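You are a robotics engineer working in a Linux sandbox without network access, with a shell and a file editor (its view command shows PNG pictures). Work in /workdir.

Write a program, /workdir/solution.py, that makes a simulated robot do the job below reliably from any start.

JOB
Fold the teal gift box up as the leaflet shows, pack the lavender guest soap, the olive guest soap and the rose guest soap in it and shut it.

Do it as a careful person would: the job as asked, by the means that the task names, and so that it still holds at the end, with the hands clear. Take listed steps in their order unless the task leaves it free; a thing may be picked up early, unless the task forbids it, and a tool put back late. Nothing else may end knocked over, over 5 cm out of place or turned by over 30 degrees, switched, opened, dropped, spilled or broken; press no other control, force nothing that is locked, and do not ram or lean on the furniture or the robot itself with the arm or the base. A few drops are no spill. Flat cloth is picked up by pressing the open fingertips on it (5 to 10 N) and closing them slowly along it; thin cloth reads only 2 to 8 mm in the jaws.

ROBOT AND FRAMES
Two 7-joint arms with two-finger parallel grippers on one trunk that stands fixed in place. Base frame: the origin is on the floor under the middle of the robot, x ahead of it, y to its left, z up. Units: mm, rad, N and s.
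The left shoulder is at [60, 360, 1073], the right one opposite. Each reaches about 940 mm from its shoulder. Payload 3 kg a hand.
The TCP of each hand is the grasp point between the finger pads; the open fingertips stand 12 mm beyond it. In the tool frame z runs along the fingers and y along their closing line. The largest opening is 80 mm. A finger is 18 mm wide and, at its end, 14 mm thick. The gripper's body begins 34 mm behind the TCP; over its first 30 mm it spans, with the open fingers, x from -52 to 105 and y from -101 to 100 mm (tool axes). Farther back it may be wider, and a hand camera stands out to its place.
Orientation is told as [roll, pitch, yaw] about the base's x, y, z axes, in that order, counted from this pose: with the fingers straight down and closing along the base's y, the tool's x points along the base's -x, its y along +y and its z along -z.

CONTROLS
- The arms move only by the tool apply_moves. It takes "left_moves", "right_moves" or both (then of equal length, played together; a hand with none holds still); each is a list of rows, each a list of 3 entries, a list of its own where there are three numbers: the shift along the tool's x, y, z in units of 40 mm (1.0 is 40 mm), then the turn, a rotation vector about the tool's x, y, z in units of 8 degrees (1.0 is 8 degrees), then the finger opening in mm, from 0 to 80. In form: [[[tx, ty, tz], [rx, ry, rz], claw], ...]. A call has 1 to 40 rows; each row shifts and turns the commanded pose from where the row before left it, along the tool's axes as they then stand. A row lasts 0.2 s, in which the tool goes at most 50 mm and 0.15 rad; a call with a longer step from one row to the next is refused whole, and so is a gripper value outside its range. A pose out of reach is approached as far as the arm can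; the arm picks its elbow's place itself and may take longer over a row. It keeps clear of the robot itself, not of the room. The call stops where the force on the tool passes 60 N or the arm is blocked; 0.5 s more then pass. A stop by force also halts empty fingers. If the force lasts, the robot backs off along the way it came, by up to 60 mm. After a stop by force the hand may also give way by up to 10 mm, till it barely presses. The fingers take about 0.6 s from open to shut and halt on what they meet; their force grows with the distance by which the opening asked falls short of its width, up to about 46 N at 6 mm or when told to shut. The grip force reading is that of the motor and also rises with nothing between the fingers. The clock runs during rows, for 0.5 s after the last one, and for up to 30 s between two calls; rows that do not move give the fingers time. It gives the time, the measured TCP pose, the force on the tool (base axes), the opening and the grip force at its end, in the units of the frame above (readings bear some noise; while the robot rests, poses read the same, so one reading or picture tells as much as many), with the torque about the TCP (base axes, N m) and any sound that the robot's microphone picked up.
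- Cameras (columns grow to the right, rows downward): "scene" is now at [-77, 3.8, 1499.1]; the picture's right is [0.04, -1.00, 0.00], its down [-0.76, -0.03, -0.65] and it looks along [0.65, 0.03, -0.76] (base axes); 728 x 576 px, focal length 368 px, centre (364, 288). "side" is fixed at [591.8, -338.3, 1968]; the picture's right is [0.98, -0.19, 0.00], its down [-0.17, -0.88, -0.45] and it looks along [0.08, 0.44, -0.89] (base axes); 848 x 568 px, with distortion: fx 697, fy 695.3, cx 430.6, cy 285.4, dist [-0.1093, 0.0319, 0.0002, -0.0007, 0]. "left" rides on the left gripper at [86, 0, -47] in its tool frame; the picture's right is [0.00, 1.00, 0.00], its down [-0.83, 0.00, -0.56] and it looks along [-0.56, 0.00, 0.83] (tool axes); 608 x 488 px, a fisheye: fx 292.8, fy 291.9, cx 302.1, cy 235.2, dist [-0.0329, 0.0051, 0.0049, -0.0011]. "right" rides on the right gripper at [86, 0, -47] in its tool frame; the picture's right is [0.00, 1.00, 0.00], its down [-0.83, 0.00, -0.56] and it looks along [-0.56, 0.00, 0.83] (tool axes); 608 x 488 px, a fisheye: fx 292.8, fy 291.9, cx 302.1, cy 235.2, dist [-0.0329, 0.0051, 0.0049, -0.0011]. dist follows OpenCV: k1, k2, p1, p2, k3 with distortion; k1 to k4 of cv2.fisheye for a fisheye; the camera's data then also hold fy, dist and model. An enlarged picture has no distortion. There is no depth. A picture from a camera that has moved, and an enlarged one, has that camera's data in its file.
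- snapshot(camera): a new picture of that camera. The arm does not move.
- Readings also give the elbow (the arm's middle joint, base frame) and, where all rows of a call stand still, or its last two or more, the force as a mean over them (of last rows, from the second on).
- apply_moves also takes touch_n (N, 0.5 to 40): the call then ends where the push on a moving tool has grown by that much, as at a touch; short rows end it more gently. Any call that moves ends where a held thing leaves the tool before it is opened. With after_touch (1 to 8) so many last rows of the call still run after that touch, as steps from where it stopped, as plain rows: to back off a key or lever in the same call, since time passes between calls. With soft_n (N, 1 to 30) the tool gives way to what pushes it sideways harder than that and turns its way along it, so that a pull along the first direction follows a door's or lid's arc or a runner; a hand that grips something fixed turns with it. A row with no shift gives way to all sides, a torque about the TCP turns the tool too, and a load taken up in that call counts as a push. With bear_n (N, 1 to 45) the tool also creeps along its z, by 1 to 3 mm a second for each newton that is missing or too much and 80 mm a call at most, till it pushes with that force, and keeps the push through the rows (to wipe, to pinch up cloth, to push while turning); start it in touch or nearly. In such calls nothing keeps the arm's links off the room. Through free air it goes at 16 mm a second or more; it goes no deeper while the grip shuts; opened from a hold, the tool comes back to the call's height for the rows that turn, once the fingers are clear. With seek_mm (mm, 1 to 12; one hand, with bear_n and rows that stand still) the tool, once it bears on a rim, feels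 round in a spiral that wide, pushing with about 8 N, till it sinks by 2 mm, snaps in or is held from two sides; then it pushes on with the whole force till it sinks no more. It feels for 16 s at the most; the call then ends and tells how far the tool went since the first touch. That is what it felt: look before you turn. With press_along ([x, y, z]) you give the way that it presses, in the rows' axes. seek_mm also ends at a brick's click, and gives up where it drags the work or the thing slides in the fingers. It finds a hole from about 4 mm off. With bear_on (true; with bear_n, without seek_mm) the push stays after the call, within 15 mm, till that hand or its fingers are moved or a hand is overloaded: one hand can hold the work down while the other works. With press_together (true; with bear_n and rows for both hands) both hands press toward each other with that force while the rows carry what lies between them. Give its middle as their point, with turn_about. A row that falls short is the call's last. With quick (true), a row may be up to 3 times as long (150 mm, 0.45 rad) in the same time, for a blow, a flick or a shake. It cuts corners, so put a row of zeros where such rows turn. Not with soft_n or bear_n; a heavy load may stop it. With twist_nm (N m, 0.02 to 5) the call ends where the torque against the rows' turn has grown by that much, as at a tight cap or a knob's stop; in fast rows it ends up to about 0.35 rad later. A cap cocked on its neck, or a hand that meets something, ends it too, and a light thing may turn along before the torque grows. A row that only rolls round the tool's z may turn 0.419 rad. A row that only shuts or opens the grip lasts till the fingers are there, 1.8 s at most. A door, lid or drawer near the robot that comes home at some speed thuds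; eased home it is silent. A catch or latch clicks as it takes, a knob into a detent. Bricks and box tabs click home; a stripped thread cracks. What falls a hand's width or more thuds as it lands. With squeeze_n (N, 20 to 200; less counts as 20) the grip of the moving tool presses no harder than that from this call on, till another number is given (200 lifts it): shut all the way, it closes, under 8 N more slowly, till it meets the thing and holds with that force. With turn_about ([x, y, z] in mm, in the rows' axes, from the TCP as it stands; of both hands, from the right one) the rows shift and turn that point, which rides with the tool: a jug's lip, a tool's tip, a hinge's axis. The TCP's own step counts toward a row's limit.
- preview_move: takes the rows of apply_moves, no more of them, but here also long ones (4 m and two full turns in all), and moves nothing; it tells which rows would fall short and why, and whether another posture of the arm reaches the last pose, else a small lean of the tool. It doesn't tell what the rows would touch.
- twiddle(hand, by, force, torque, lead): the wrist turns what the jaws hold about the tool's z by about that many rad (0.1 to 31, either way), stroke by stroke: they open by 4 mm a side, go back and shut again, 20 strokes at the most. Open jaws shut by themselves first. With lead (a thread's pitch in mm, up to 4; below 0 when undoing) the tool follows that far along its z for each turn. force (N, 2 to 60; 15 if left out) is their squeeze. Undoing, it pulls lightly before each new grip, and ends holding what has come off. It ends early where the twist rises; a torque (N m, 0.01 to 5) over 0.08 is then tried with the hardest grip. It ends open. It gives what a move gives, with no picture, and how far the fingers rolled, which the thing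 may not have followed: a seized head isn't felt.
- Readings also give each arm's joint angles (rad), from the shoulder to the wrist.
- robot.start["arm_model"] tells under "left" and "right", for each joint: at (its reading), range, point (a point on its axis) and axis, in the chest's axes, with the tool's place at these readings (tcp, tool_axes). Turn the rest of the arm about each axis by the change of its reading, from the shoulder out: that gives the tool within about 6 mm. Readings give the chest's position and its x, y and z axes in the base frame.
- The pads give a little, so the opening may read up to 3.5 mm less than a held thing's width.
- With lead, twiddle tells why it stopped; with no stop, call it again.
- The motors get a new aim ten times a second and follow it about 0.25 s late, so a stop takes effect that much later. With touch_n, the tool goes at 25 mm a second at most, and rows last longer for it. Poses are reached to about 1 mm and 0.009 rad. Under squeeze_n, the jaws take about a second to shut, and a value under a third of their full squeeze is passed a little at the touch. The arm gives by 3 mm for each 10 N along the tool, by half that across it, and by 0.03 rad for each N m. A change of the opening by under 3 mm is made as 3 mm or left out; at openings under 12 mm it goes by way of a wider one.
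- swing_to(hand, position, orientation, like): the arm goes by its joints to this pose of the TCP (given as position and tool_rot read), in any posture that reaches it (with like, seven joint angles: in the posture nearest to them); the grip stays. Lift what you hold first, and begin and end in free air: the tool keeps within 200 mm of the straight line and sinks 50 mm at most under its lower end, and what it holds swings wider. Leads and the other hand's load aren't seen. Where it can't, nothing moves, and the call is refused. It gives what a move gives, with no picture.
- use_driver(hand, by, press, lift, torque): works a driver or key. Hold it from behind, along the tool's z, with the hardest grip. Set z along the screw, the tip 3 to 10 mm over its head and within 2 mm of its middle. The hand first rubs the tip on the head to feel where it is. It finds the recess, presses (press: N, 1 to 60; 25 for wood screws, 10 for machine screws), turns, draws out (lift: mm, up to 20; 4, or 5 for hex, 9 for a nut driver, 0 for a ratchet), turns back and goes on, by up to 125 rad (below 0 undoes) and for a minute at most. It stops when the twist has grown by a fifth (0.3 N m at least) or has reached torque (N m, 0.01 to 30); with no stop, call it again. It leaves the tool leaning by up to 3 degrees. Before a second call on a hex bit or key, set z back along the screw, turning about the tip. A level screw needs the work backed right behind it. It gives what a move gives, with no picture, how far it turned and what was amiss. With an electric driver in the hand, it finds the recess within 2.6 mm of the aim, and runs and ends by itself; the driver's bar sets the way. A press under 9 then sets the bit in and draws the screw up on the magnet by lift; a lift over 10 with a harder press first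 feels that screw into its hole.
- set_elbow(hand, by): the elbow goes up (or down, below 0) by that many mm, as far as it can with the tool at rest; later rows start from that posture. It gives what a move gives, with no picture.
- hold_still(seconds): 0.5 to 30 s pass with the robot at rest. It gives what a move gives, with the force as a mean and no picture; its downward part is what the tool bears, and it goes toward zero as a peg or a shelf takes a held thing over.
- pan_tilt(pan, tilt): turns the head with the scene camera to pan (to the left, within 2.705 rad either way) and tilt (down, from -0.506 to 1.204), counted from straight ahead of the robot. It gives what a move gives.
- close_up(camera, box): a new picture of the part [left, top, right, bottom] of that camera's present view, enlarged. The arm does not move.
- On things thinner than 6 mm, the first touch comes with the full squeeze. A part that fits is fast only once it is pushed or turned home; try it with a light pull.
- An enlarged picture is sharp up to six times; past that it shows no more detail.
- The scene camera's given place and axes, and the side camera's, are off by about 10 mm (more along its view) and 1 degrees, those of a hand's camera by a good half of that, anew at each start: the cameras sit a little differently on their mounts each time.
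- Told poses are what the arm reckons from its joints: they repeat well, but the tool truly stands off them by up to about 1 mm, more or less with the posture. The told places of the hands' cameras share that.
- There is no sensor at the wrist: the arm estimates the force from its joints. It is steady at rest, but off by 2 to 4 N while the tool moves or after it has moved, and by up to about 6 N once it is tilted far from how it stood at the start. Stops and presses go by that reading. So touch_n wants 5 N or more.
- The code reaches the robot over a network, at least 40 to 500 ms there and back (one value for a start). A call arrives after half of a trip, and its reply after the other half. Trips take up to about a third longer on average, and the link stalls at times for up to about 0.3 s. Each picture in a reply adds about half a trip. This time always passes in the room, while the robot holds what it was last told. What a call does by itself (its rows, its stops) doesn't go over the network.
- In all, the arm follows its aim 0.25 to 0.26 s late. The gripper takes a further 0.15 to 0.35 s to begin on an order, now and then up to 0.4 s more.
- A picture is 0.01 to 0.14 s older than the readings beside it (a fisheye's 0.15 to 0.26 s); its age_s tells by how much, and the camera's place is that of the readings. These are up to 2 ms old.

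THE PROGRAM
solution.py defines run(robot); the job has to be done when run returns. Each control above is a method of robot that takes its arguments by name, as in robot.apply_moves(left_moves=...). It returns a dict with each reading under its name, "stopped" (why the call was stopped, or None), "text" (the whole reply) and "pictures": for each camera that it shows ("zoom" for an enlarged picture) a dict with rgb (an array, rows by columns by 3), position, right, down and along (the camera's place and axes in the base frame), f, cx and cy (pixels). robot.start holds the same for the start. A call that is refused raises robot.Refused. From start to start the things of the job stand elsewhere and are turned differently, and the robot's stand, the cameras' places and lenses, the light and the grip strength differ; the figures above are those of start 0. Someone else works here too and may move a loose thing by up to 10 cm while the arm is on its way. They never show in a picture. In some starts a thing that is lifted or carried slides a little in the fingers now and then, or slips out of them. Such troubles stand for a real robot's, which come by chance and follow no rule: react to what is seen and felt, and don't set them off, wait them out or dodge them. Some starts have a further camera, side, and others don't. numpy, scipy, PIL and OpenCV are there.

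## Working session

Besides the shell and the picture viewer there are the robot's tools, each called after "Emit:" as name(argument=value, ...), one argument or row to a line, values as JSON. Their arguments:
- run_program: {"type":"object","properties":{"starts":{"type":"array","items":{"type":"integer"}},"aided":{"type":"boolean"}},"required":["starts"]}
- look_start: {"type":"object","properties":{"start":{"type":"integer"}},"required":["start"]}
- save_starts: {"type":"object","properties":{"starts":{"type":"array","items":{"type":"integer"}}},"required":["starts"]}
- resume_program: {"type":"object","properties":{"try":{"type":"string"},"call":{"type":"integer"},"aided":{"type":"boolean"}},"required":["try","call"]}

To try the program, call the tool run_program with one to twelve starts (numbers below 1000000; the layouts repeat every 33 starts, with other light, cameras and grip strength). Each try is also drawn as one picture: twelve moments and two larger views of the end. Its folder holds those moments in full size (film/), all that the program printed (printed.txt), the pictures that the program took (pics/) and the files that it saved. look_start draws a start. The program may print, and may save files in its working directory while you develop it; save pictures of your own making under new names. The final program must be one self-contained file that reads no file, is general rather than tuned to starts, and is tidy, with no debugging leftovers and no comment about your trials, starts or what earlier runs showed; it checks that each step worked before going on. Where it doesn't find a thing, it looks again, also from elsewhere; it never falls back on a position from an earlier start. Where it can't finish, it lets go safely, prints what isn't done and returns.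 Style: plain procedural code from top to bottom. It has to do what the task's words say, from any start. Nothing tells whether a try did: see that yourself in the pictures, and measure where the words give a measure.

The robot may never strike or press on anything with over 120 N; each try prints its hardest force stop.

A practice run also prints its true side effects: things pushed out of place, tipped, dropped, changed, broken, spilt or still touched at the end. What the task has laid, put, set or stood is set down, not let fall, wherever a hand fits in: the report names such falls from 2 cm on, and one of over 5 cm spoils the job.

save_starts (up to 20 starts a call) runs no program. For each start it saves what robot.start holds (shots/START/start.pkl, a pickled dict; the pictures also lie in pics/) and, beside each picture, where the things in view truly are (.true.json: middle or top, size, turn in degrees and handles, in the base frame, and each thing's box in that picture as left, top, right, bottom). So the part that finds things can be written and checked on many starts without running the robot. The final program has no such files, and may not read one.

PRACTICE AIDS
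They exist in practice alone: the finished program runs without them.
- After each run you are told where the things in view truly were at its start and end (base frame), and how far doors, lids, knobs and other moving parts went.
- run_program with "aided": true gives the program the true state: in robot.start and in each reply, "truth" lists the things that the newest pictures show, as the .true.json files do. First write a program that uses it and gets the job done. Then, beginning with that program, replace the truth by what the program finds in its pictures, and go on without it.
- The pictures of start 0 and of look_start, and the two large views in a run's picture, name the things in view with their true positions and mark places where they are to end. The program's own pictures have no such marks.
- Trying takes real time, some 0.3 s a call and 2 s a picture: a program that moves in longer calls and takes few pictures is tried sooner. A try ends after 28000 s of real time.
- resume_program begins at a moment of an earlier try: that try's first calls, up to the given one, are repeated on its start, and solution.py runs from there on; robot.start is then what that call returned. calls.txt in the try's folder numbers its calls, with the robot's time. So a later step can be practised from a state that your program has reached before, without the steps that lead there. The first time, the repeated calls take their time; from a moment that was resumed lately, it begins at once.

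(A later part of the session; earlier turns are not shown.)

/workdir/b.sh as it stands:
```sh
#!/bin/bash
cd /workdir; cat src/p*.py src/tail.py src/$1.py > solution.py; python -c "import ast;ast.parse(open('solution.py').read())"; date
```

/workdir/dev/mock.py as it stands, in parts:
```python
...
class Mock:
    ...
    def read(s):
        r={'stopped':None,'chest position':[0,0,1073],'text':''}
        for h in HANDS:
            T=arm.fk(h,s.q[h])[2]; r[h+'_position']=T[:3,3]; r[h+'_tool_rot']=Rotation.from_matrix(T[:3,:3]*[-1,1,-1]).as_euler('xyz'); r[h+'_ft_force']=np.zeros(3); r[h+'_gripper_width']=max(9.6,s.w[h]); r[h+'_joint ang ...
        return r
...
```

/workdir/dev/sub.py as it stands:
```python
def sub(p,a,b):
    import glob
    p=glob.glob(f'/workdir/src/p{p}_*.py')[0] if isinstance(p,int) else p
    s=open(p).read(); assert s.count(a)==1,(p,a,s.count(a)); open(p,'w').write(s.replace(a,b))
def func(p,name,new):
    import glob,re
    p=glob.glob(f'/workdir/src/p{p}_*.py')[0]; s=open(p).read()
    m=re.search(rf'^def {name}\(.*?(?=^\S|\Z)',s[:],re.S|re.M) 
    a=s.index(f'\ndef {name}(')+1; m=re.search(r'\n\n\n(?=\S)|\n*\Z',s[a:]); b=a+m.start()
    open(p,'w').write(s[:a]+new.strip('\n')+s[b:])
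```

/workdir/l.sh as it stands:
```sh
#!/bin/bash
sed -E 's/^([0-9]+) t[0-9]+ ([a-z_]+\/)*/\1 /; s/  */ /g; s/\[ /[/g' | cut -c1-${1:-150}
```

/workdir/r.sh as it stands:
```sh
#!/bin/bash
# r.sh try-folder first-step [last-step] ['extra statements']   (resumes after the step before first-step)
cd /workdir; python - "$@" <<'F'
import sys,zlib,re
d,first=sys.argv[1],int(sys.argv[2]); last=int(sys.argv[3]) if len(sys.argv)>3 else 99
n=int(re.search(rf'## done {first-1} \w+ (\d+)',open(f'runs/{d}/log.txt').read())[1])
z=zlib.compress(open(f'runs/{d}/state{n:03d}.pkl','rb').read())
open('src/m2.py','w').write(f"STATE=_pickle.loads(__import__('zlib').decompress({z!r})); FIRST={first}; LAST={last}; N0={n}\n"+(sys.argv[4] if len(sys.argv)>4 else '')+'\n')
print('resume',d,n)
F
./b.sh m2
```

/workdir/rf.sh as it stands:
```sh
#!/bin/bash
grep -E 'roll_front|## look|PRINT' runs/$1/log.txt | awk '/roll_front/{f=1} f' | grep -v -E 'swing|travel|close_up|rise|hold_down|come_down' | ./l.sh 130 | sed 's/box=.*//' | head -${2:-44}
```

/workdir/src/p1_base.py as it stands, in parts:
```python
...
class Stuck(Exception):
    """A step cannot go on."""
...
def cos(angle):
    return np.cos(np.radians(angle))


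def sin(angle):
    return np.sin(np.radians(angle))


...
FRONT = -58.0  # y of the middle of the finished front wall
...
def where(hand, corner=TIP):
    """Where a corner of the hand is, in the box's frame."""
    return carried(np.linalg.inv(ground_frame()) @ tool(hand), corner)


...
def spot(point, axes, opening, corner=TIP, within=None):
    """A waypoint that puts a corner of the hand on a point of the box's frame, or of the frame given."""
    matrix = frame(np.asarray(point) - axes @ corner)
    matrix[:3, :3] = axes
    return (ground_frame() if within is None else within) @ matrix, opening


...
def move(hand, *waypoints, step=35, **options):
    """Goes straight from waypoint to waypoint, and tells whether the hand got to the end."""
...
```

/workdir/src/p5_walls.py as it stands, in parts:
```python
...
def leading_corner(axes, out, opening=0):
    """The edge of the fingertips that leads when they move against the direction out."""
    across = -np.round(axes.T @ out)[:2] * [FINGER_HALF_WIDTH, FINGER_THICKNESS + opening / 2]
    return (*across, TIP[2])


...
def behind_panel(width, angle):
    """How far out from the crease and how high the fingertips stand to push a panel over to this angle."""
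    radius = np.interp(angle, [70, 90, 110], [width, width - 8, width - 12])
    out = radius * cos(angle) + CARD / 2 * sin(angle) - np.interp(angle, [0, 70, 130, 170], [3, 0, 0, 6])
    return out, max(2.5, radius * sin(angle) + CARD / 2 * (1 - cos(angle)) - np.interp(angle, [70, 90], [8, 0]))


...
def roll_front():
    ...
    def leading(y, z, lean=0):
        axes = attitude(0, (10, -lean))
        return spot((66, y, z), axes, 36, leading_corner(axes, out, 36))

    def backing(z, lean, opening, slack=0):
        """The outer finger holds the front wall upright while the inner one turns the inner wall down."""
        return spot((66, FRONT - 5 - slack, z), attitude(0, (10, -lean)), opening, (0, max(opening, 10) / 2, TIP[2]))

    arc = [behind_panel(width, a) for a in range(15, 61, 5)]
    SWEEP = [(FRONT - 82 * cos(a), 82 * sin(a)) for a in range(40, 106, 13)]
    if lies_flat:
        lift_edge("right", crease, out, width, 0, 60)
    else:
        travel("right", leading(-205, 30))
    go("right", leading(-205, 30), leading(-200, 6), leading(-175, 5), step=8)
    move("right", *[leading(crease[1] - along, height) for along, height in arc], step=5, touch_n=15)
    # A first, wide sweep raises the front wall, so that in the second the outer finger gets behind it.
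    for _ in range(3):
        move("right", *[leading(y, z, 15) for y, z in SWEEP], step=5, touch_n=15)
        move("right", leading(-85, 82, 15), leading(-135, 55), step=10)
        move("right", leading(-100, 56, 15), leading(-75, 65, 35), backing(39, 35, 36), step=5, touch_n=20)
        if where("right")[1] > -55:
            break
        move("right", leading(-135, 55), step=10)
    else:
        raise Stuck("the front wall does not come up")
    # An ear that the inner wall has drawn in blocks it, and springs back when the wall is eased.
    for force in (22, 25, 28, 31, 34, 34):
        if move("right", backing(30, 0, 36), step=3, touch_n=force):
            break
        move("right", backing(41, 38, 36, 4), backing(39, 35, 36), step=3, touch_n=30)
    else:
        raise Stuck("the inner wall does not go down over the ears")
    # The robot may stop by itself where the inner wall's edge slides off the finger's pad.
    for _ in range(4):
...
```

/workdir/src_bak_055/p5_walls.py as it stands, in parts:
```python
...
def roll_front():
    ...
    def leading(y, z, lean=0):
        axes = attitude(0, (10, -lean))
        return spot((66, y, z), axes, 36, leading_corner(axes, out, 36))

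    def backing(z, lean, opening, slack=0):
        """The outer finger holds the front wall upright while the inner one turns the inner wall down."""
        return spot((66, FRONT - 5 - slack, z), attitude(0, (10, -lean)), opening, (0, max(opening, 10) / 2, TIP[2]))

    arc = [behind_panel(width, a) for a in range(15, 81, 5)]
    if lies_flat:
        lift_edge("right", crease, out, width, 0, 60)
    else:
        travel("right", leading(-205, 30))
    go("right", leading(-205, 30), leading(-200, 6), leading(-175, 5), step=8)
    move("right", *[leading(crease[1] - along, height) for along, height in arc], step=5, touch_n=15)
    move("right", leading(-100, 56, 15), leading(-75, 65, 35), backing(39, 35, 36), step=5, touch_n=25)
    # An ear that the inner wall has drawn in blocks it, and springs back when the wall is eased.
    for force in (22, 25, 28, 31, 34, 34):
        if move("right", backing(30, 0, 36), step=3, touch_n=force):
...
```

Emit:
resume_program(
  try="055_start10",
  call=210,
  aided=true,
)

```text
start 10: the program ran to its end; ended at 872 s after 152 calls; force stops 1, the hardest at 62 N; side effects: none; picture: runs/056_start10/film.png
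truly, at the start (base frame, mm): teal gift box middle [583.0, 199.0, 743.0], turned -34.0 degrees; lavender guest soap middle [587.0, -118.0, 762.0], turned 143.0 degrees; teal gift box inside top [584.0, 200.0, 744.0], turned -34.0 degrees; olive guest soap middle [540.0, -173.0, 762.0], turned 140.0 degrees; rose guest soap middle [493.0, -228.0, 762.0], turned 137.0 degrees; soap drying board middle [540.0, -173.0, 746.0], turned 140.0 degrees; teal gift box left side middle [482.0, 265.0, 743.0], turned to 0.0 degrees (shut 90.0, open 0.0); teal gift box left front ear middle [434.0, 192.0, 743.0], turned to -0.0 degrees (shut 90.0, open 0.0); hand towel middle [604.0, -461.0, 1174.0], its own corners [[485.0, -479.0, 1046.0], [723.0, -458.0, 1048.0], [718.0, -436.0, 1056.0], [487.0, -468.0, 1057.0]], 6% lying open; teal gift box front wall middle [536.0, 127.0, 743.0], turned to -0.0 degrees (shut 90.0, open 0.0); teal gift box left back ear middle [530.0, 336.0, 743.0], turned to 0.0 degrees (shut 90.0, open 0.0); teal gift box wall top middle [521.0, 104.0, 743.0], turned to -0.0 degrees (shut 90.0, open 0.0); teal gift box inner wall middle [506.0, 82.0, 743.0], turned to -0.0 degrees (shut 90.0, open 0.0); teal gift box back wall middle [630.0, 270.0, 743.0], turned to -0.0 degrees (shut 90.0, open 0.0); teal gift box right front ear middle [635.0, 59.0, 743.0], turned to -0.0 degrees (shut 90.0, open 0.0); teal gift box left lid wing middle [585.0, 400.0, 743.0], turned to 0.0 degrees (shut 90.0, open 0.0)
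truly, at the end (base frame, mm): teal gift box middle [481.0, 177.0, 743.0], turned -49.0 degrees; lavender guest soap middle [587.0, -118.0, 762.0], turned 143.0 degrees; teal gift box inside top [482.0, 178.0, 744.0], turned -49.0 degrees; olive guest soap middle [540.0, -173.0, 762.0], turned 140.0 degrees; rose guest soap middle [493.0, -228.0, 762.0], turned 137.0 degrees; teal gift box inner wall middle [417.0, 120.0, 815.0], turned to 1.4 degrees (shut 90.0, open 0.0); teal gift box right front ear middle [490.0, 77.0, 777.0], turned to 87.9 degrees (shut 90.0, open 0.0); teal gift box wall top middle [418.0, 121.0, 789.0], turned to 25.6 degrees (shut 90.0, open 0.0); teal gift box left back ear middle [470.0, 278.0, 776.0], turned to 89.2 degrees (shut 90.0, open 0.0); teal gift box front wall middle [426.0, 128.0, 764.0], turned to 62.1 degrees (shut 90.0, open 0.0); teal gift box back wall middle [545.0, 233.0, 743.0], turned to -0.0 degrees (shut 90.0, open 0.0); teal gift box right side middle [552.0, 96.0, 764.0], turned to 63.9 degrees (shut 90.0, open 0.0); teal gift box right back ear middle [580.0, 153.0, 776.0], turned to 88.2 degrees (shut 90.0, open 0.0); teal gift box lid middle [605.0, 286.0, 743.0], turned to -0.0 degrees (shut 90.0, open 0.0); teal gift box left side middle [410.0, 257.0, 764.0], turned to 62.8 degrees (shut 90.0, open 0.0); teal gift box left lid wing middle [535.0, 370.0, 743.0], turned to 0.1 degrees (shut 90.0, open 0.0)
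truly, parts that move: teal gift box left side turns from 90 (shut) to 0 (open) degrees: 0 at the start, 0 to 133.5 on the way, 62.8 at the end; teal gift box left front ear turns from 90 (shut) to 0 (open) degrees: -0 at the start, -0 to 129.2 on the way, 85.8 at the end; teal gift box front wall turns from 90 (shut) to 0 (open) degrees: -0 at the start, -0 to 109.1 on the way, 62.1 at the end; teal gift box left back ear turns from 90 (shut) to 0 (open) degrees: 0 at the start, 0 to 151.8 on the way, 89.2 at the end; teal gift box wall top turns from 90 (shut) to 0 (open) degrees: -0 at the start, -0 to 45.6 on the way, 25.6 at the end; teal gift box inner wall turns from 90 (shut) to 0 (open) degrees: -0 at the start, -1 to 15.2 on the way, 1.4 at the end; teal gift box back wall turns from 90 (shut) to 0 (open) degrees: -0 at the start, -0 to 3.3 on the way, -0 at the end; teal gift box right front ear turns from 90 (shut) to 0 (open) degrees: -0 at the start, -2.1 to 150.2 on the way, 87.9 at the end
roll_front: the inner wall does not go down over the ears
roll_front: the inner wall does not go down over the ears
roll_front: the inner wall does not go down over the ears
roll_front: the inner wall does not go down over the ears
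Not done: rolling the front wall, turning the box, folding the back wall, laying the lid on the table, folding a wing, folding a wing, folding the flap, standing the box on its floor, packing the lavender soap, packing the olive soap, packing the rose soap, checking that all soaps are in, shutting the lid
```

```bash
cd /workdir && ./rf.sh 056_start10 16
```

```text
223 bear R [53.2 -177.7 2.2] F [4 -12 3] g0.0 RFE=74
224 lift_edge R [53.4 -148.9 51.8] F [2 -6 2] g0.0 RFE=68 WT=46 IW=15 
225 lift_edge R [52.7 -189.4 30.5] F [0 0 -1] g0.0 WT=19 IW=2
226 roll_front R [65.8 -205.6 5.9] F [0 0 -1] g36.0
227 roll_front R [66.1 -170.3 40.5] F [2 -3 0] g35.5 FW=8 WT=40 IW=11
228 roll_front R [65.8 -66.2 71.4] F [1 -1 0] g35.9 LS=70 RS=72 RFE=99 FW=88 IW=9
229 roll_front R [66.3 -165.1 53.7] F [0 0 -1] g36.0 RFE=68 FW=43 WT=24 IW=3
230 roll_front R [66.1 -52.8 50.3] F [0 -14 2] g34.9 RS=67 RFE=150 FW=107 WT=32 IW=0 BW=3 
231 roll_front R [66.6 -51.2 50.3] F [1 -9 4] g35.2 touch RS=61 RFE=146 FW=109 WT=34 IW=2 BW=0 
232 roll_front R [66. -47.4 47.9] F [-3 -2 2] g36.0 RFE=136 FW=107 WT=36 IW=4
233 roll_front R [65.7 -46.7 52.6] F [-2 -3 3] g35.9 touch RFE=134 WT=39
234 roll_front R [66.7 -48. 49.2] F [-2 -1 5] g36.3 RFE=130 FW=104
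235 roll_front R [65.8 -47.6 52.4] F [-1 -3 5] g36.0 touch RFE=135 WT=43 IW=7
236 roll_front R [66.5 -47.8 49.4] F [-3 -3 4] g36.1 RS=63 RFE=131 WT=40 IW=5
237 roll_front R [66.1 -47.2 52.5] F [-2 -3 5] g35.9 touch RFE=136 WT=44 IW=7
238 roll_front R [66.8 -48.6 49.1] F [-2 -3 3] g36.1 RFE=133 WT=40 IW=5
```

```bash
cd /workdir && python - <<'E'
exec(open('dev/sub.py').read())
s=open('src/p5_walls.py').read()
a=s.index('    # A first, wide sweep'); b=s.index('    # An ear that the inner wall has drawn')
s=s[:a]+'''    for _ in range(3):
        for w in sweep: move("right", w, step=5, touch_n=15)
        move("right", backing(39, 35, 36), step=5, touch_n=20)
        if where("right")[1] > -55:
            break
        move("right", *sweep[:-2][::-1], step=10)
    else:
        raise Stuck("the front wall does not come up")
'''+s[b:]
open('src/p5_walls.py','w').write(s)
sub(5,'''    arc = [behind_panel(width, a) for a in range(15, 61, 5)]
    SWEEP = [(FRONT - 82 * cos(a), 82 * sin(a)) for a in range(40, 106, 13)]
''','''    arc = [behind_panel(width, a) for a in range(15, 81, 5)]
    sweep = [leading(-61.6 - 72 * cos(a), 73 * sin(a), min(42, a - 35)) for a in range(48, 109, 12)]
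''')
E
./r.sh 055_start10 7 7 '_at=lambda step,*a: step(*a)'
```

```text
resume 055_start10 210
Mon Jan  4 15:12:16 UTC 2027
```

Emit:
resume_program(
  try="055_start10",
  call=210,
  aided=true,
)

```text
start 10: the program ran to its end; ended at 619 s after 49 calls; force stops 0; side effects: none; picture: runs/057_start10/film.png
truly, at the start (base frame, mm): teal gift box middle [583.0, 199.0, 743.0], turned -34.0 degrees; lavender guest soap middle [587.0, -118.0, 762.0], turned 143.0 degrees; teal gift box inside top [584.0, 200.0, 744.0], turned -34.0 degrees; olive guest soap middle [540.0, -173.0, 762.0], turned 140.0 degrees; rose guest soap middle [493.0, -228.0, 762.0], turned 137.0 degrees; soap drying board middle [540.0, -173.0, 746.0], turned 140.0 degrees; teal gift box left side middle [482.0, 265.0, 743.0], turned to 0.0 degrees (shut 90.0, open 0.0); teal gift box left front ear middle [434.0, 192.0, 743.0], turned to -0.0 degrees (shut 90.0, open 0.0); hand towel middle [604.0, -461.0, 1174.0], its own corners [[485.0, -479.0, 1046.0], [723.0, -458.0, 1048.0], [718.0, -436.0, 1056.0], [487.0, -468.0, 1057.0]], 6% lying open; teal gift box front wall middle [536.0, 127.0, 743.0], turned to -0.0 degrees (shut 90.0, open 0.0); teal gift box left back ear middle [530.0, 336.0, 743.0], turned to 0.0 degrees (shut 90.0, open 0.0); teal gift box wall top middle [521.0, 104.0, 743.0], turned to -0.0 degrees (shut 90.0, open 0.0); teal gift box inner wall middle [506.0, 82.0, 743.0], turned to -0.0 degrees (shut 90.0, open 0.0); teal gift box back wall middle [630.0, 270.0, 743.0], turned to -0.0 degrees (shut 90.0, open 0.0); teal gift box right front ear middle [635.0, 59.0, 743.0], turned to -0.0 degrees (shut 90.0, open 0.0); teal gift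 box left lid wing middle [585.0, 400.0, 743.0], turned to 0.0 degrees (shut 90.0, open 0.0)
truly, at the end (base frame, mm): teal gift box middle [472.0, 183.0, 743.0], turned -56.0 degrees; lavender guest soap middle [587.0, -118.0, 762.0], turned 143.0 degrees; teal gift box inside top [474.0, 184.0, 744.0], turned -56.0 degrees; olive guest soap middle [540.0, -173.0, 762.0], turned 140.0 degrees; rose guest soap middle [493.0, -228.0, 762.0], turned 137.0 degrees; hand towel middle [604.0, -461.0, 1174.0], its own corners [[485.0, -479.0, 1046.0], [723.0, -458.0, 1048.0], [718.0, -436.0, 1056.0], [487.0, -468.0, 1057.0]], 6% lying open; teal gift box left side middle [419.0, 263.0, 767.0], turned to 89.2 degrees (shut 90.0, open 0.0); teal gift box left back ear middle [482.0, 273.0, 767.0], turned to 89.1 degrees (shut 90.0, open 0.0); teal gift box left lid wing middle [552.0, 368.0, 743.0], turned to 0.0 degrees (shut 90.0, open 0.0); teal gift box left front ear middle [386.0, 207.0, 767.0], turned to 89.6 degrees (shut 90.0, open 0.0); soap drying board middle [540.0, -173.0, 746.0], turned 140.0 degrees; teal gift box wall top middle [424.0, 150.0, 791.0], turned to 89.3 degrees (shut 90.0, open 0.0); small yellow t-shirt middle [655.0, 628.0, 771.0], its own corners (two of the hem, then the upper outer ends) [[603.0, 605.0, 743.0], [608.0, 669.0, 742.0], [625.0, 720.0, 742.0], [701.0, 615.0, 742.0]], the middle of its top edge [637.0, 677.0, 774.0], 21% lying open; teal gift box inner wall middle [427.0, 152.0, 767.0], turned to 89.8 degrees (shut 90.0, open 0.0); teal gift box back wall middle [544.0, 230.0, 743.0], turned to -0.1 degrees (shut 90.0, open 0.0); teal gift box front wall middle [421.0, 148.0, 767.0], turned to 89.4 degrees (shut 90.0, open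 0.0)
truly, parts that move: teal gift box left side turns from 90 (shut) to 0 (open) degrees: 0 at the start, 0 to 90 on the way, 89.2 at the end; teal gift box left front ear turns from 90 (shut) to 0 (open) degrees: -0 at the start, -0 to 89.7 on the way, 89.6 at the end; teal gift box front wall turns from 90 (shut) to 0 (open) degrees: -0 at the start, -0 to 93.1 on the way, 89.4 at the end; teal gift box left back ear turns from 90 (shut) to 0 (open) degrees: 0 at the start, 0 to 89.4 on the way, 89.1 at the end; teal gift box wall top turns from 90 (shut) to 0 (open) degrees: -0 at the start, -0 to 98.1 on the way, 89.3 at the end; teal gift box inner wall turns from 90 (shut) to 0 (open) degrees: -0 at the start, -0 to 112.2 on the way, 89.8 at the end; teal gift box back wall turns from 90 (shut) to 0 (open) degrees: -0 at the start, -0.7 to 1.7 on the way, -0.1 at the end; teal gift box right front ear turns from 90 (shut) to 0 (open) degrees: -0 at the start, -0 to 118.9 on the way, 89.6 at the end
The box is folded, packed and shut.
```

```bash
cd /workdir && ./rf.sh 057_start10 34
```

```text
223 <lambda>/roll_front/lift_edge/bear R [53. -176.6 2. ] F [3 -12 3] g0.0 RFE=76 
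224 <lambda>/roll_front/lift_edge R [53.7 -147. 51.7] F [1 -5 1] g0.0 RFE=68 WT=47 IW=15
225 <lambda>/roll_front/lift_edge R [53.3 -189. 30.9] F [1 0 -2] g0.0 WT=20 IW=2
226 <lambda>/roll_front R [65.8 -206. 4.2] F [1 -1 -1] g36.0
227 <lambda>/roll_front R [65.3 -151.8 48.7] F [-1 -3 1] g35.5 FW=8 WT=57 IW=14
228 <lambda>/roll_front R [65.8 -139.9 46.9] F [-1 -4 0] g35.5 FW=13 WT=64
229 <lambda>/roll_front R [65.1 -125.8 50.8] F [-4 -4 -1] g35.7 FW=20 WT=71 IW=12 BW=2 
230 <lambda>/roll_front R [65.6 -108.7 50.1] F [-2 -3 0] g35.7 FW=32 WT=74
231 <lambda>/roll_front R [67.4 -91.4 52.5] F [-2 -3 0] g35.9 LS=70 RS=73 RFE=72 FW=47 WT=71 IW=10 BW=0
232 <lambda>/roll_front R [66.5 -77.2 51.9] F [0 -3 2] g35.9 RFE=78 FW=59 
233 <lambda>/roll_front R [66.6 -61.6 50.8] F [0 -3 8] g36.4 RFE=99 FW=74
234 <lambda>/roll_front R [65.9 -48. 49.6] F [0 -3 3] g36.0 LS=76 RS=77 RFE=119 FW=89 WT=69
235 <lambda>/roll_front R [65.3 -44. 52.3] F [-1 -4 5] g35.7 touch LS=81 RS=82 RFE=116 FW=93
236 <lambda>/roll_front R [65.7 -47.9 50. ] F [-3 0 5] g36.4 RFE=102 FW=88
237 <lambda>/roll_front R [66.2 -42.9 30.6] F [0 2 4] g36.1 LS=90 RS=90 RFE=90 FW=90 WT=98 IW=30
238 <lambda>/roll_front R [66.6 -47.5 17.7] F [-2 2 0] g27.4 STOP:nd): the held thing left the tool; the commanded pose is now the
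239 <lambda>/roll_front R [66.7 -49.1 16.8] F [-1 2 2] g27.4 IW=58
242 <lambda>/roll_front R [64.9 -51.7 11.6] F [0 0 0] g28.3 IW=61
243 <lambda>/roll_front R [65.9 -57.7 15.9] F [0 0 -2] g9.2 RS=88 WT=68 IW=112 
244 <lambda>/roll_front R [66.4 -58. 14.9] F [0 0 -1] g9.2 LS=88 
247 <lambda>/roll_front/press_on/touch_down L [-42. -58.1 56.4] F [3 -1 1] g0.0 touch 
248 <lambda>/roll_front/press_on/bear L [-41.6 -58.3 55.3] F [2 -1 30] g0.0
249 <lambda>/roll_front/grip R [67. -58.8 12.4] F [0 -1 -1] g9.4 HEARD click, click WT=81 IW=100
250 <lambda>/roll_front/grip R [66.8 -58.8 13.9] F [1 0 0] g30.4 WT=88 IW=91
## look 0.88/0.90 259 t618 [472. 182. -56.] err [-0.4 -0.9 -1.2 -0.1] LS=74/89 RS=76/89 LFE=76/90 RFE=76/90 FW=92/89 WT=90/89 IW=9
## done 7 roll_front 259 t618
## PRINT The box is folded, packed and shut.
```

```bash
cd /workdir && python - <<'E'
exec(open('dev/sub.py').read())
sub(5,'''    for _ in range(3):
        for w in sweep: move("right", w, step=5, touch_n=15)
        move("right", backing(39, 35, 36), step=5, touch_n=20)
''','''    # The inner finger carries the walls up till the outer one is behind the front wall.
    for _ in range(3):
        move("right", *sweep, backing(39, 35, 36), step=5, touch_n=20)
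''')
sub(5,'''spot((66, y, z), axes, 36, leading_corner(axes, out, 36))''','''spot((66, y, z), axes, 44, leading_corner(axes, out, 44))''')
E
./b.sh m1
```

```text
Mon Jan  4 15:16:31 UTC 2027
```

Emit:
run_program(
  starts=[5,6,10,12,13,14],
  aided=true,
)

```text
start 5: the program ran to its end; ended at 1154 s after 541 calls; force stops 0; side effects: none; picture: runs/058_start5/film.png
truly, at the start (base frame, mm): teal gift box middle [680.0, -30.0, 742.0], turned 20.0 degrees; lavender guest soap middle [507.0, -253.0, 761.0], turned -102.0 degrees; teal gift box inside top [680.0, -28.0, 743.0], turned 20.0 degrees; olive guest soap middle [576.0, -271.0, 761.0], turned -105.0 degrees; rose guest soap middle [646.0, -290.0, 761.0], turned -108.0 degrees; hand towel middle [551.0, -582.0, 1173.0], its own corners [[431.0, -563.0, 1045.0], [665.0, -613.0, 1047.0], [667.0, -590.0, 1055.0], [437.0, -553.0, 1056.0]], 6% lying open; soap drying board middle [576.0, -271.0, 745.0], turned -105.0 degrees; teal gift box left lid wing middle [520.0, 92.0, 742.0], turned to 0.0 degrees (shut 90.0, open 0.0); teal gift box lid middle [624.0, 127.0, 742.0], turned to -0.0 degrees (shut 90.0, open 0.0); teal gift box lid flap middle [598.0, 198.0, 742.0], turned to 0.0 degrees (shut 90.0, open 0.0); teal gift box left back ear middle [538.0, 10.0, 742.0], turned to 0.0 degrees (shut 90.0, open 0.0); teal gift box back wall middle [651.0, 51.0, 742.0], turned to -0.0 degrees (shut 90.0, open 0.0); teal gift box right lid wing middle [726.0, 167.0, 742.0], turned to 0.0 degrees (shut 90.0, open 0.0); teal gift box left side middle [567.0, -71.0, 742.0], turned to 0.0 degrees (shut 90.0, open 0.0); teal gift box right back ear middle [765.0, 92.0, 742.0],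 turned to 0.0 degrees (shut 90.0, open 0.0); teal gift box left front ear middle [597.0, -153.0, 742.0], turned to -0.0 degrees (shut 90.0, open 0.0)
truly, at the end (base frame, mm): teal gift box middle [629.0, -14.0, 742.0], turned -5.0 degrees; lavender guest soap middle [672.0, -11.0, 754.0], turned -94.0 degrees; teal gift box inside top [629.0, -13.0, 743.0], turned -5.0 degrees; olive guest soap middle [629.0, -8.0, 754.0], turned -95.0 degrees; rose guest soap middle [587.0, -5.0, 754.0], turned -95.0 degrees; hand towel middle [551.0, -582.0, 1173.0], its own corners [[431.0, -563.0, 1045.0], [665.0, -613.0, 1047.0], [667.0, -590.0, 1055.0], [437.0, -553.0, 1056.0]], 6% lying open; soap drying board middle [576.0, -271.0, 745.0], turned -105.0 degrees
truly, parts that move: teal gift box left lid wing turns from 90 (shut) to 0 (open) degrees: 0 at the start, 0 to 170.5 on the way, 99.2 at the end; teal gift box lid turns from 90 (shut) to 0 (open) degrees: -0 at the start, -0.4 to 95.7 on the way, 95.7 at the end; teal gift box lid flap turns from 90 (shut) to 0 (open) degrees: 0 at the start, 0 to 114.6 on the way, 83.9 at the end; teal gift box left back ear turns from 90 (shut) to 0 (open) degrees: 0 at the start, -0.8 to 151.1 on the way, 89.5 at the end; teal gift box back wall turns from 90 (shut) to 0 (open) degrees: -0 at the start, -0.6 to 90.5 on the way, 87.6 at the end; teal gift box right lid wing turns from 90 (shut) to 0 (open) degrees: 0 at the start, 0 to 170.3 on the way, 97.4 at the end; teal gift box left side turns from 90 (shut) to 0 (open) degrees: 0 at the start, 0 to 134.6 on the way, 89.8 at the end; teal gift box right back ear turns from 90 (shut) to 0 (open) degrees: 0 at the start, 0 to 151.6 on the way, 89.6 at the end
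pack_soap: the right hand did not get where it was sent (stopped in row 4 (right hand): the held thing left the tool; the commanded pose is now the measured one)
The box is folded, packed and shut.

start 6: the program ran to its end; ended at 1251 s after 513 calls; force stops 0; side effects: none; picture: runs/058_start6/film.png
truly, at the start (base frame, mm): teal gift box middle [673.0, 318.0, 746.0], turned -162.0 degrees; lavender guest soap middle [673.0, -58.0, 765.0], turned -85.0 degrees; teal gift box inside top [673.0, 316.0, 747.0], turned -162.0 degrees; olive guest soap middle [745.0, -55.0, 765.0], turned -88.0 degrees; rose guest soap middle [817.0, -52.0, 765.0], turned -91.0 degrees; teal gift box right front ear middle [531.0, 364.0, 746.0], turned to -0.0 degrees (shut 90.0, open 0.0); teal gift box right side middle [558.0, 281.0, 746.0], turned to 0.0 degrees (shut 90.0, open 0.0); teal gift box front wall middle [646.0, 399.0, 746.0], turned to -0.0 degrees (shut 90.0, open 0.0); teal gift box wall top middle [638.0, 426.0, 746.0], turned to -0.0 degrees (shut 90.0, open 0.0); teal gift box inner wall middle [630.0, 451.0, 746.0], turned to -0.0 degrees (shut 90.0, open 0.0); soap drying board middle [745.0, -55.0, 749.0], turned -88.0 degrees; hand towel middle [774.0, -334.0, 1177.0], its own corners [[656.0, -360.0, 1049.0], [891.0, -322.0, 1051.0], [885.0, -300.0, 1059.0], [657.0, -348.0, 1060.0]], 6% lying open; teal gift box right back ear middle [585.0, 200.0, 746.0], turned to 0.0 degrees (shut 90.0, open 0.0); teal gift box right lid wing middle [621.0, 123.0, 746.0], turned to 0.0 degrees (shut 90.0, open 0.0); teal gift box back wall middle [699.0, 236.0, 746.0], turned to -0.0 degrees (shut 90.0, open 0.0); teal gift box left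 front ear middle [761.0, 438.0, 746.0], turned to -0.0 degrees (shut 90.0, open 0.0)
truly, at the end (base frame, mm): teal gift box middle [587.0, 134.0, 746.0], turned 11.0 degrees; lavender guest soap middle [625.0, 151.0, 758.0], turned -79.0 degrees; teal gift box inside top [586.0, 136.0, 747.0], turned 11.0 degrees; olive guest soap middle [581.0, 140.0, 758.0], turned -79.0 degrees; rose guest soap middle [542.0, 132.0, 758.0], turned 100.0 degrees; hand towel middle [774.0, -334.0, 1177.0], its own corners [[656.0, -360.0, 1049.0], [891.0, -322.0, 1051.0], [885.0, -300.0, 1059.0], [657.0, -348.0, 1060.0]], 6% lying open; teal gift box left back ear middle [507.0, 179.0, 770.0], turned to 89.6 degrees (shut 90.0, open 0.0)
truly, parts that move: teal gift box right front ear turns from 90 (shut) to 0 (open) degrees: -0 at the start, -2.1 to 128.9 on the way, 89.6 at the end; teal gift box right side turns from 90 (shut) to 0 (open) degrees: 0 at the start, 0 to 135.4 on the way, 89.6 at the end; teal gift box front wall turns from 90 (shut) to 0 (open) degrees: -0 at the start, -0 to 91.7 on the way, 89.4 at the end; teal gift box wall top turns from 90 (shut) to 0 (open) degrees: -0 at the start, -0.6 to 98.4 on the way, 85.6 at the end; teal gift box inner wall turns from 90 (shut) to 0 (open) degrees: -0 at the start, -1.1 to 113 on the way, 93.5 at the end; teal gift box right back ear turns from 90 (shut) to 0 (open) degrees: 0 at the start, -2.1 to 150.2 on the way, 89.6 at the end; teal gift box right lid wing turns from 90 (shut) to 0 (open) degrees: 0 at the start, 0 to 169.1 on the way, 95.5 at the end; teal gift box back wall turns from 90 (shut) to 0 (open) degrees: -0 at the start, -0.4 to 90.5 on the way, 89.6 at the end
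The box is folded, packed and shut.

start 10: the program ran to its end; ended at 1145 s after 424 calls; force stops 0; side effects: none; picture: runs/058_start10/film.png
truly, at the start (base frame, mm): teal gift box middle [583.0, 199.0, 743.0], turned -34.0 degrees; lavender guest soap middle [587.0, -118.0, 762.0], turned 143.0 degrees; teal gift box inside top [584.0, 200.0, 744.0], turned -34.0 degrees; olive guest soap middle [540.0, -173.0, 762.0], turned 140.0 degrees; rose guest soap middle [493.0, -228.0, 762.0], turned 137.0 degrees; soap drying board middle [540.0, -173.0, 746.0], turned 140.0 degrees; teal gift box left side middle [482.0, 265.0, 743.0], turned to 0.0 degrees (shut 90.0, open 0.0); teal gift box left front ear middle [434.0, 192.0, 743.0], turned to -0.0 degrees (shut 90.0, open 0.0); hand towel middle [604.0, -461.0, 1174.0], its own corners [[485.0, -479.0, 1046.0], [723.0, -458.0, 1048.0], [718.0, -436.0, 1056.0], [487.0, -468.0, 1057.0]], 6% lying open; teal gift box front wall middle [536.0, 127.0, 743.0], turned to -0.0 degrees (shut 90.0, open 0.0); teal gift box left back ear middle [530.0, 336.0, 743.0], turned to 0.0 degrees (shut 90.0, open 0.0); teal gift box wall top middle [521.0, 104.0, 743.0], turned to -0.0 degrees (shut 90.0, open 0.0); teal gift box inner wall middle [506.0, 82.0, 743.0], turned to -0.0 degrees (shut 90.0, open 0.0); teal gift box back wall middle [630.0, 270.0, 743.0], turned to -0.0 degrees (shut 90.0, open 0.0); teal gift box right front ear middle [635.0, 59.0, 743.0], turned to -0.0 degrees (shut 90.0, open 0.0); teal gift box left lid wing middle [585.0, 400.0, 743.0], turned to 0.0 degrees (shut 90.0, open 0.0)
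truly, at the end (base frame, mm): teal gift box middle [608.0, 185.0, 743.0], turned 100.0 degrees; lavender guest soap middle [587.0, -118.0, 762.0], turned 143.0 degrees; teal gift box inside top [607.0, 185.0, 744.0], turned 100.0 degrees; olive guest soap middle [540.0, -173.0, 762.0], turned 140.0 degrees; rose guest soap middle [493.0, -228.0, 762.0], turned 137.0 degrees; hand towel middle [604.0, -461.0, 1174.0], its own corners [[485.0, -479.0, 1046.0], [723.0, -458.0, 1048.0], [718.0, -436.0, 1056.0], [487.0, -468.0, 1057.0]], 6% lying open; teal gift box right lid wing middle [465.0, 252.0, 827.0], turned to 97.3 degrees (shut 90.0, open 0.0); teal gift box lid flap middle [434.0, 155.0, 869.0], turned to 64.1 degrees (shut 90.0, open 0.0); teal gift box right back ear middle [538.0, 244.0, 767.0], turned to 87.4 degrees (shut 90.0, open 0.0); teal gift box lid middle [470.0, 162.0, 812.0], turned to 0.1 degrees (shut 90.0, open 0.0); soap drying board middle [540.0, -173.0, 746.0], turned 140.0 degrees; teal gift box right side middle [592.0, 281.0, 767.0], turned to 89.1 degrees (shut 90.0, open 0.0); small yellow t-shirt middle [655.0, 628.0, 771.0], its own corners (two of the hem, then the upper outer ends) [[603.0, 605.0, 743.0], [608.0, 669.0, 742.0], [625.0, 720.0, 742.0], [701.0, 615.0, 742.0]], the middle of its top edge [637.0, 677.0, 774.0], 21% lying open
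truly, parts that move: teal gift box left side turns from 90 (shut) to 0 (open) degrees: 0 at the start, 0 to 134.1 on the way, 89.1 at the end; teal gift box left front ear turns from 90 (shut) to 0 (open) degrees: -0 at the start, -0.1 to 130 on the way, 89.6 at the end; teal gift box front wall turns from 90 (shut) to 0 (open) degrees: -0 at the start, -0 to 92.4 on the way, 89.4 at the end; teal gift box left back ear turns from 90 (shut) to 0 (open) degrees: 0 at the start, -0.1 to 150.4 on the way, 87.2 at the end; teal gift box wall top turns from 90 (shut) to 0 (open) degrees: -0 at the start, -0 to 98.1 on the way, 84.3 at the end; teal gift box inner wall turns from 90 (shut) to 0 (open) degrees: -0 at the start, -0 to 112.2 on the way, 94.8 at the end; teal gift box back wall turns from 90 (shut) to 0 (open) degrees: -0 at the start, -0.7 to 90.5 on the way, 41.6 at the end; teal gift box right front ear turns from 90 (shut) to 0 (open) degrees: -0 at the start, -2.8 to 128.4 on the way, 89.6 at the end
bring_tray: the fingers did not get the front wall
bring_tray: the box is not to be seen as it should be
bring_tray: the box is not to be seen as it should be
bring_tray: the box is not to be seen as it should be
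Not done: standing the box on its floor, packing the lavender soap, packing the olive soap, packing the rose soap, checking that all soaps are in, shutting the lid

start 12: the program ran to its end; ended at 1131 s after 498 calls; force stops 0; side effects: none; picture: runs/058_start12/film.png
truly, at the start (base frame, mm): teal gift box middle [657.0, 175.0, 745.0], turned 16.0 degrees; lavender guest soap middle [870.0, -111.0, 764.0], turned 108.0 degrees; teal gift box inside top [656.0, 176.0, 747.0], turned 16.0 degrees; olive guest soap middle [801.0, -130.0, 764.0], turned 105.0 degrees; rose guest soap middle [731.0, -148.0, 764.0], turned 102.0 degrees; hand towel middle [653.0, -415.0, 1177.0], its own corners [[532.0, -415.0, 1049.0], [770.0, -429.0, 1051.0], [768.0, -405.0, 1059.0], [535.0, -404.0, 1060.0]], 6% lying open; teal gift box left back ear middle [518.0, 224.0, 745.0], turned to 0.0 degrees (shut 90.0, open 0.0); teal gift box back wall middle [634.0, 257.0, 745.0], turned to -0.0 degrees (shut 90.0, open 0.0); teal gift box left lid wing middle [506.0, 308.0, 745.0], turned to 0.0 degrees (shut 90.0, open 0.0); teal gift box left side middle [540.0, 142.0, 745.0], turned to 0.0 degrees (shut 90.0, open 0.0); teal gift box lid middle [612.0, 335.0, 745.0], turned to -0.0 degrees (shut 90.0, open 0.0); teal gift box lid flap middle [592.0, 408.0, 745.0], turned to 0.0 degrees (shut 90.0, open 0.0); teal gift box left front ear middle [564.0, 58.0, 745.0], turned to -0.0 degrees (shut 90.0, open 0.0); teal gift box front wall middle [680.0, 92.0, 745.0], turned to -0.0 degrees (shut 90.0, open 0.0); teal gift box right back ear middle [750.0, 289.0, 745.0], turned to 0.0 degrees (shut 90.0, open 0.0); teal gift box right lid wing middle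 [717.0, 367.0, 745.0], turned to 0.0 degrees (shut 90.0, open 0.0)
truly, at the end (base frame, mm): teal gift box middle [749.0, 172.0, 746.0], turned 101.0 degrees; lavender guest soap middle [870.0, -111.0, 764.0], turned 108.0 degrees; teal gift box inside top [747.0, 172.0, 747.0], turned 101.0 degrees; olive guest soap middle [801.0, -130.0, 764.0], turned 105.0 degrees; rose guest soap middle [731.0, -148.0, 764.0], turned 102.0 degrees; hand towel middle [653.0, -415.0, 1177.0], its own corners [[532.0, -415.0, 1049.0], [770.0, -429.0, 1051.0], [768.0, -405.0, 1059.0], [535.0, -404.0, 1060.0]], 6% lying open; teal gift box right lid wing middle [600.0, 233.0, 827.0], turned to 98.7 degrees (shut 90.0, open 0.0)
truly, parts that move: teal gift box left back ear turns from 90 (shut) to 0 (open) degrees: 0 at the start, -0.5 to 150.1 on the way, 86.8 at the end; teal gift box back wall turns from 90 (shut) to 0 (open) degrees: -0 at the start, -0.5 to 90.2 on the way, 39.2 at the end; teal gift box left lid wing turns from 90 (shut) to 0 (open) degrees: 0 at the start, 0 to 168.3 on the way, 98.7 at the end; teal gift box left side turns from 90 (shut) to 0 (open) degrees: 0 at the start, 0 to 134.4 on the way, 89.1 at the end; teal gift box lid turns from 90 (shut) to 0 (open) degrees: -0 at the start, -0.3 to 0.2 on the way, -0.3 at the end; teal gift box lid flap turns from 90 (shut) to 0 (open) degrees: 0 at the start, 0 to 128.4 on the way, 69.7 at the end; teal gift box left front ear turns from 90 (shut) to 0 (open) degrees: -0 at the start, -0.5 to 129.6 on the way, 89.6 at the end; teal gift box front wall turns from 90 (shut) to 0 (open) degrees: -0 at the start, -0 to 90.5 on the way, 89.4 at the end
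fold_flap: the flap did not stay folded
bring_tray: the fingers did not get the front wall
bring_tray: the box is not to be seen as it should be
bring_tray: the box is not to be seen as it should be
bring_tray: the box is not to be seen as it should be
Not done: standing the box on its floor, packing the lavender soap, packing the olive soap, packing the rose soap, checking that all soaps are in, shutting the lid

start 13: the program ran to its end; ended at 1155 s after 443 calls; force stops 0; side effects: none; picture: runs/058_start13/film.png
truly, at the start (base frame, mm): teal gift box middle [626.0, 175.0, 743.0], turned -83.0 degrees; lavender guest soap middle [749.0, -143.0, 762.0], turned -19.0 degrees; teal gift box inside top [628.0, 175.0, 744.0], turned -83.0 degrees; olive guest soap middle [776.0, -77.0, 762.0], turned -22.0 degrees; rose guest soap middle [803.0, -10.0, 762.0], turned -25.0 degrees; teal gift box left side middle [612.0, 295.0, 743.0], turned to 0.0 degrees (shut 90.0, open 0.0); teal gift box left front ear middle [525.0, 284.0, 743.0], turned to -0.0 degrees (shut 90.0, open 0.0); teal gift box left back ear middle [697.0, 305.0, 743.0], turned to 0.0 degrees (shut 90.0, open 0.0); teal gift box right front ear middle [554.0, 45.0, 743.0], turned to -0.0 degrees (shut 90.0, open 0.0); hand towel middle [724.0, -410.0, 1174.0], its own corners [[604.0, -426.0, 1046.0], [842.0, -408.0, 1048.0], [837.0, -385.0, 1056.0], [606.0, -415.0, 1057.0]], 6% lying open; teal gift box right side middle [640.0, 55.0, 743.0], turned to 0.0 degrees (shut 90.0, open 0.0); teal gift box front wall middle [541.0, 165.0, 743.0], turned to -0.0 degrees (shut 90.0, open 0.0); teal gift box left lid wing middle [781.0, 304.0, 743.0], turned to 0.0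 degrees (shut 90.0, open 0.0); soap drying board middle [776.0, -77.0, 746.0], turned -22.0 degrees; teal gift box wall top middle [514.0, 162.0, 743.0], turned to -0.0 degrees (shut 90.0, open 0.0); teal gift box back wall middle [711.0, 185.0, 743.0], turned to -0.0 degrees (shut 90.0, open 0.0)
truly, at the end (base frame, mm): teal gift box middle [720.0, 230.0, 743.0], turned 105.0 degrees; lavender guest soap middle [749.0, -143.0, 762.0], turned -19.0 degrees; teal gift box inside top [718.0, 229.0, 744.0], turned 105.0 degrees; olive guest soap middle [776.0, -77.0, 762.0], turned -22.0 degrees; rose guest soap middle [803.0, -10.0, 762.0], turned -25.0 degrees; teal gift box right lid wing middle [570.0, 282.0, 827.0], turned to 97.5 degrees (shut 90.0, open 0.0); hand towel middle [724.0, -410.0, 1174.0], its own corners [[604.0, -426.0, 1046.0], [842.0, -408.0, 1048.0], [837.0, -385.0, 1056.0], [606.0, -415.0, 1057.0]], 6% lying open; teal gift box lid flap middle [548.0, 183.0, 868.0], turned to 62.0 degrees (shut 90.0, open 0.0); teal gift box lid middle [585.0, 193.0, 812.0], turned to 0.0 degrees (shut 90.0, open 0.0)
truly, parts that move: teal gift box left side turns from 90 (shut) to 0 (open) degrees: 0 at the start, 0 to 134.3 on the way, 89.1 at the end; teal gift box left front ear turns from 90 (shut) to 0 (open) degrees: -0 at the start, -0.3 to 130.1 on the way, 89.6 at the end; teal gift box left back ear turns from 90 (shut) to 0 (open) degrees: 0 at the start, -0.3 to 149.2 on the way, 86.7 at the end; teal gift box right front ear turns from 90 (shut) to 0 (open) degrees: -0 at the start, -0.5 to 130.2 on the way, 89.6 at the end; teal gift box right side turns from 90 (shut) to 0 (open) degrees: 0 at the start, 0 to 134.4 on the way, 89.1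 at the end; teal gift box front wall turns from 90 (shut) to 0 (open) degrees: -0 at the start, -0 to 92.7 on the way, 89.6 at the end; teal gift box left lid wing turns from 90 (shut) to 0 (open) degrees: 0 at the start, 0 to 170.1 on the way, 100.2 at the end; teal gift box wall top turns from 90 (shut) to 0 (open) degrees: -0 at the start, -0.8 to 98.5 on the way, 75.9 at the end
bring_tray: the fingers did not get the front wall
bring_tray: the box is not to be seen as it should be
bring_tray: the box is not to be seen as it should be
bring_tray: the box is not to be seen as it should be
Not done: standing the box on its floor, packing the lavender soap, packing the olive soap, packing the rose soap, checking that all soaps are in, shutting the lid

start 14: the program ran to its end; ended at 1091 s after 470 calls; force stops 1, the hardest at 60 N; side effects: none; picture: runs/058_start14/film.png
truly, at the start (base frame, mm): teal gift box middle [600.0, -25.0, 742.0], turned -34.0 degrees; lavender guest soap middle [562.0, -360.0, 761.0], turned -68.0 degrees; teal gift box inside top [601.0, -23.0, 744.0], turned -34.0 degrees; olive guest soap middle [630.0, -336.0, 761.0], turned -71.0 degrees; rose guest soap middle [698.0, -313.0, 761.0], turned -74.0 degrees; teal gift box inner wall middle [523.0, -141.0, 742.0], turned to -0.0 degrees (shut 90.0, open 0.0); teal gift box back wall middle [648.0, 47.0, 742.0], turned to -0.0 degrees (shut 90.0, open 0.0); soap drying board middle [630.0, -336.0, 746.0], turned -71.0 degrees; teal gift box wall top middle [538.0, -119.0, 742.0], turned to -0.0 degrees (shut 90.0, open 0.0); teal gift box lid middle [692.0, 114.0, 742.0], turned to -0.0 degrees (shut 90.0, open 0.0); teal gift box right back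 ear middle [748.0, -20.0, 742.0], turned to 0.0 degrees (shut 90.0, open 0.0); teal gift box right side middle [701.0, -91.0, 742.0], turned to 0.0 degrees (shut 90.0, open 0.0); teal gift box left back ear middle [547.0, 113.0, 742.0], turned to 0.0 degrees (shut 90.0, open 0.0); teal gift box right lid wing middle [785.0, 55.0, 742.0], turned to 0.0 degrees (shut 90.0, open 0.0); teal gift box front wall middle [553.0, -96.0, 742.0], turned to -0.0 degrees (shut 90.0, open 0.0); teal gift box left side middle [500.0, 42.0, 742.0], turned to 0.0 degrees (shut 90.0, open 0.0)
truly, at the end (base frame, mm): teal gift box middle [608.0, -35.0, 742.0], turned -5.0 degrees; lavender guest soap middle [650.0, -30.0, 754.0], turned -95.0 degrees; teal gift box inside top [608.0, -33.0, 744.0], turned -5.0 degrees; olive guest soap middle [607.0, -27.0, 754.0], turned -95.0 degrees; rose guest soap middle [565.0, -22.0, 754.0], turned -95.0 degrees; hand towel middle [512.0, -666.0, 1173.0], its own corners [[393.0, -646.0, 1045.0], [626.0, -698.0, 1047.0], [628.0, -675.0, 1055.0], [398.0, -636.0, 1057.0]], 6% lying open; teal gift box left front ear middle [536.0, -87.0, 766.0], turned to 89.6 degrees (shut 90.0, open 0.0)
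truly, parts that move: teal gift box inner wall turns from 90 (shut) to 0 (open) degrees: -0 at the start, -0 to 111.5 on the way, 95.9 at the end; teal gift box back wall turns from 90 (shut) to 0 (open) degrees: -0 at the start, -0.6 to 90.5 on the way, 87.6 at the end; teal gift box wall top turns from 90 (shut) to 0 (open) degrees: -0 at the start, -0 to 98.5 on the way, 83.2 at the end; teal gift box lid turns from 90 (shut) to 0 (open) degrees: -0 at the start, -0.4 to 95.3 on the way, 95.3 at the end; teal gift box right back ear turns from 90 (shut) to 0 (open) degrees: 0 at the start, -2.1 to 151 on the way, 89.6 at the end; teal gift box right side turns from 90 (shut) to 0 (open) degrees: 0 at the start, 0 to 135.4 on the way, 89.8 at the end; teal gift box left back ear turns from 90 (shut) to 0 (open) degrees: 0 at the start, 0 to 151.2 on the way, 89.6 at the end; teal gift box right lid wing turns from 90 (shut) to 0 (open) degrees: 0 at the start, 0 to 170.6 on the way, 96.9 at the end
fold_wing: the left hand came down on something
The box is folded, packed and shut.
```

```bash
cd /workdir && for s in 10 13; do awk '/## done 12/{f=1} f' runs/058_start$s/log.txt | grep -v -E 'swing|close_up' | ./l.sh 170 | sed -n 9,32p; echo; done
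```

```text
319 come_down R [-59.7 281.3 1.6] F [-1 0 -1] g0.0
320 bear R [-60.2 274.5 2.3] F [-4 12 2] g0.0
321 lift_edge R [-60.5 262.1 30.8] F [-4 7 0] g0.0 FL=46
322 lift_edge R [-60.1 287.5 30.1] F [0 -1 -1] g0.0 FL=19
323 fold_panel R [-59.3 283.8 3.2] F [0 -1 -1] g0.0
324 fold_panel R [-60.1 221.7 29. ] F [-1 2 4] g0.0 FL=118
325 wait
326 rise R [-60.6 222.3 97.5] F [0 0 -1] g0.0 FL=64
327 rise L [12.5 148.3 13. ] F [-1 0 -2] g36.0 box=(624,188,784,100,42)
328 rise L [12.7 148.3 191.9] F [0 0 -2] g36.0
329 rise R [-60.6 222.8 191.4] F [-1 0 0] g0.0
331 travel L [334.8 235.6 307. ] F [-2 0 -2] g36.0
333 travel R [-412.7 371.3 357.1] F [0 0 -1] g0.0
336 snapshot
## look 0.62/0.65/0.84/0.68/0.84/0.54/0.77/0.83 tip1 338 t805 [650. 192. 100.] err [25.6 4.2 -33.8 -0.2] BW=8/42 FL=70/64
## done 13 fold_flap 338 t805
339 travel L [200.3 130.1 231.2] F [0 0 -1] g40.0
341 travel L [0.2 -48. 85.9] F [-1 -1 1] g40.0 BW=41 box=(617,187,779,100,37)
342 take_tray L [0.2 -54.1 44.8] F [-2 0 0] g40.0 box=(605,185,760,100,16)
343 grip L [0.1 -54. 45. ] F [-2 0 0] g0.0 box=(608,185,743,100,0)
## PRINT bring_tray: the fingers did not get the front wall
344 let_go L [0.7 -47.2 89.7] F [-1 -1 -3] g0.0
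345 grip L [0.6 -47.3 89.9] F [-2 -1 -3] g80.0
346 rise L [0.4 -47.8 120. ] F [0 -1 -2] g80.0

350 come_down R [-59.2 282.3 1.9] F [1 0 2] g0.0
351 bear R [-60.2 273.9 1.9] F [-4 11 5] g0.0 box=(746,236,785,105,43)
352 lift_edge R [-60.4 260.7 31.2] F [-5 8 2] g0.0 FL=47
353 lift_edge R [-59.2 287.6 30.9] F [0 -1 1] g0.0 FL=20
354 fold_panel R [-60.3 283.3 2.2] F [1 -1 0] g0.0
355 fold_panel R [-59. 222.3 30. ] F [0 2 4] g0.0 FL=114
356 wait
357 rise R [-59.1 223.3 96.4] F [2 -1 0] g0.0 FL=62
358 rise L [12.6 147.3 12. ] F [0 0 1] g35.9
359 rise L [12.2 147.4 164.9] F [-1 0 0] g35.9
360 rise R [-59.2 221.6 164.5] F [0 -1 0] g0.0
362 travel L [339.2 332.8 307.3] F [-2 -2 2] g35.9
364 travel R [-392.6 537.8 356.8] F [2 -1 -1] g0.0
367 snapshot
## look 0.68/0.69/0.69/0.67/0.69/0.63/0.69/0.78 tip1 369 t914 [761. 244. 105.] err [15.8 7. -36. 0.1] LS=78/89 FW=60/90 WT=91/76 IW=90/103 BW=6/43 RW=72/98 FL=70/62
## done 13 fold_flap 369 t914
370 travel L [199.8 182.5 231.4] F [0 2 1] g39.9
372 travel L [0.7 -49.8 82.5] F [0 0 0] g39.9 BW=41 box=(731,234,771,106,27)
373 take_tray L [-0.4 -54.5 41.9] F [0 0 2] g39.9 box=(718,229,758,105,14)
374 grip L [-0.2 -54.7 42.1] F [0 0 2] g0.0 box=(720,230,743,105,0)
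## PRINT bring_tray: the fingers did not get the front wall
375 let_go L [0.2 -49.5 87.2] F [-1 -1 0] g0.0
376 grip L [0.1 -49.6 87.6] F [-1 0 0] g79.6
377 rise L [-0.3 -49.1 119.4] F [-1 -1 0] g79.6
```

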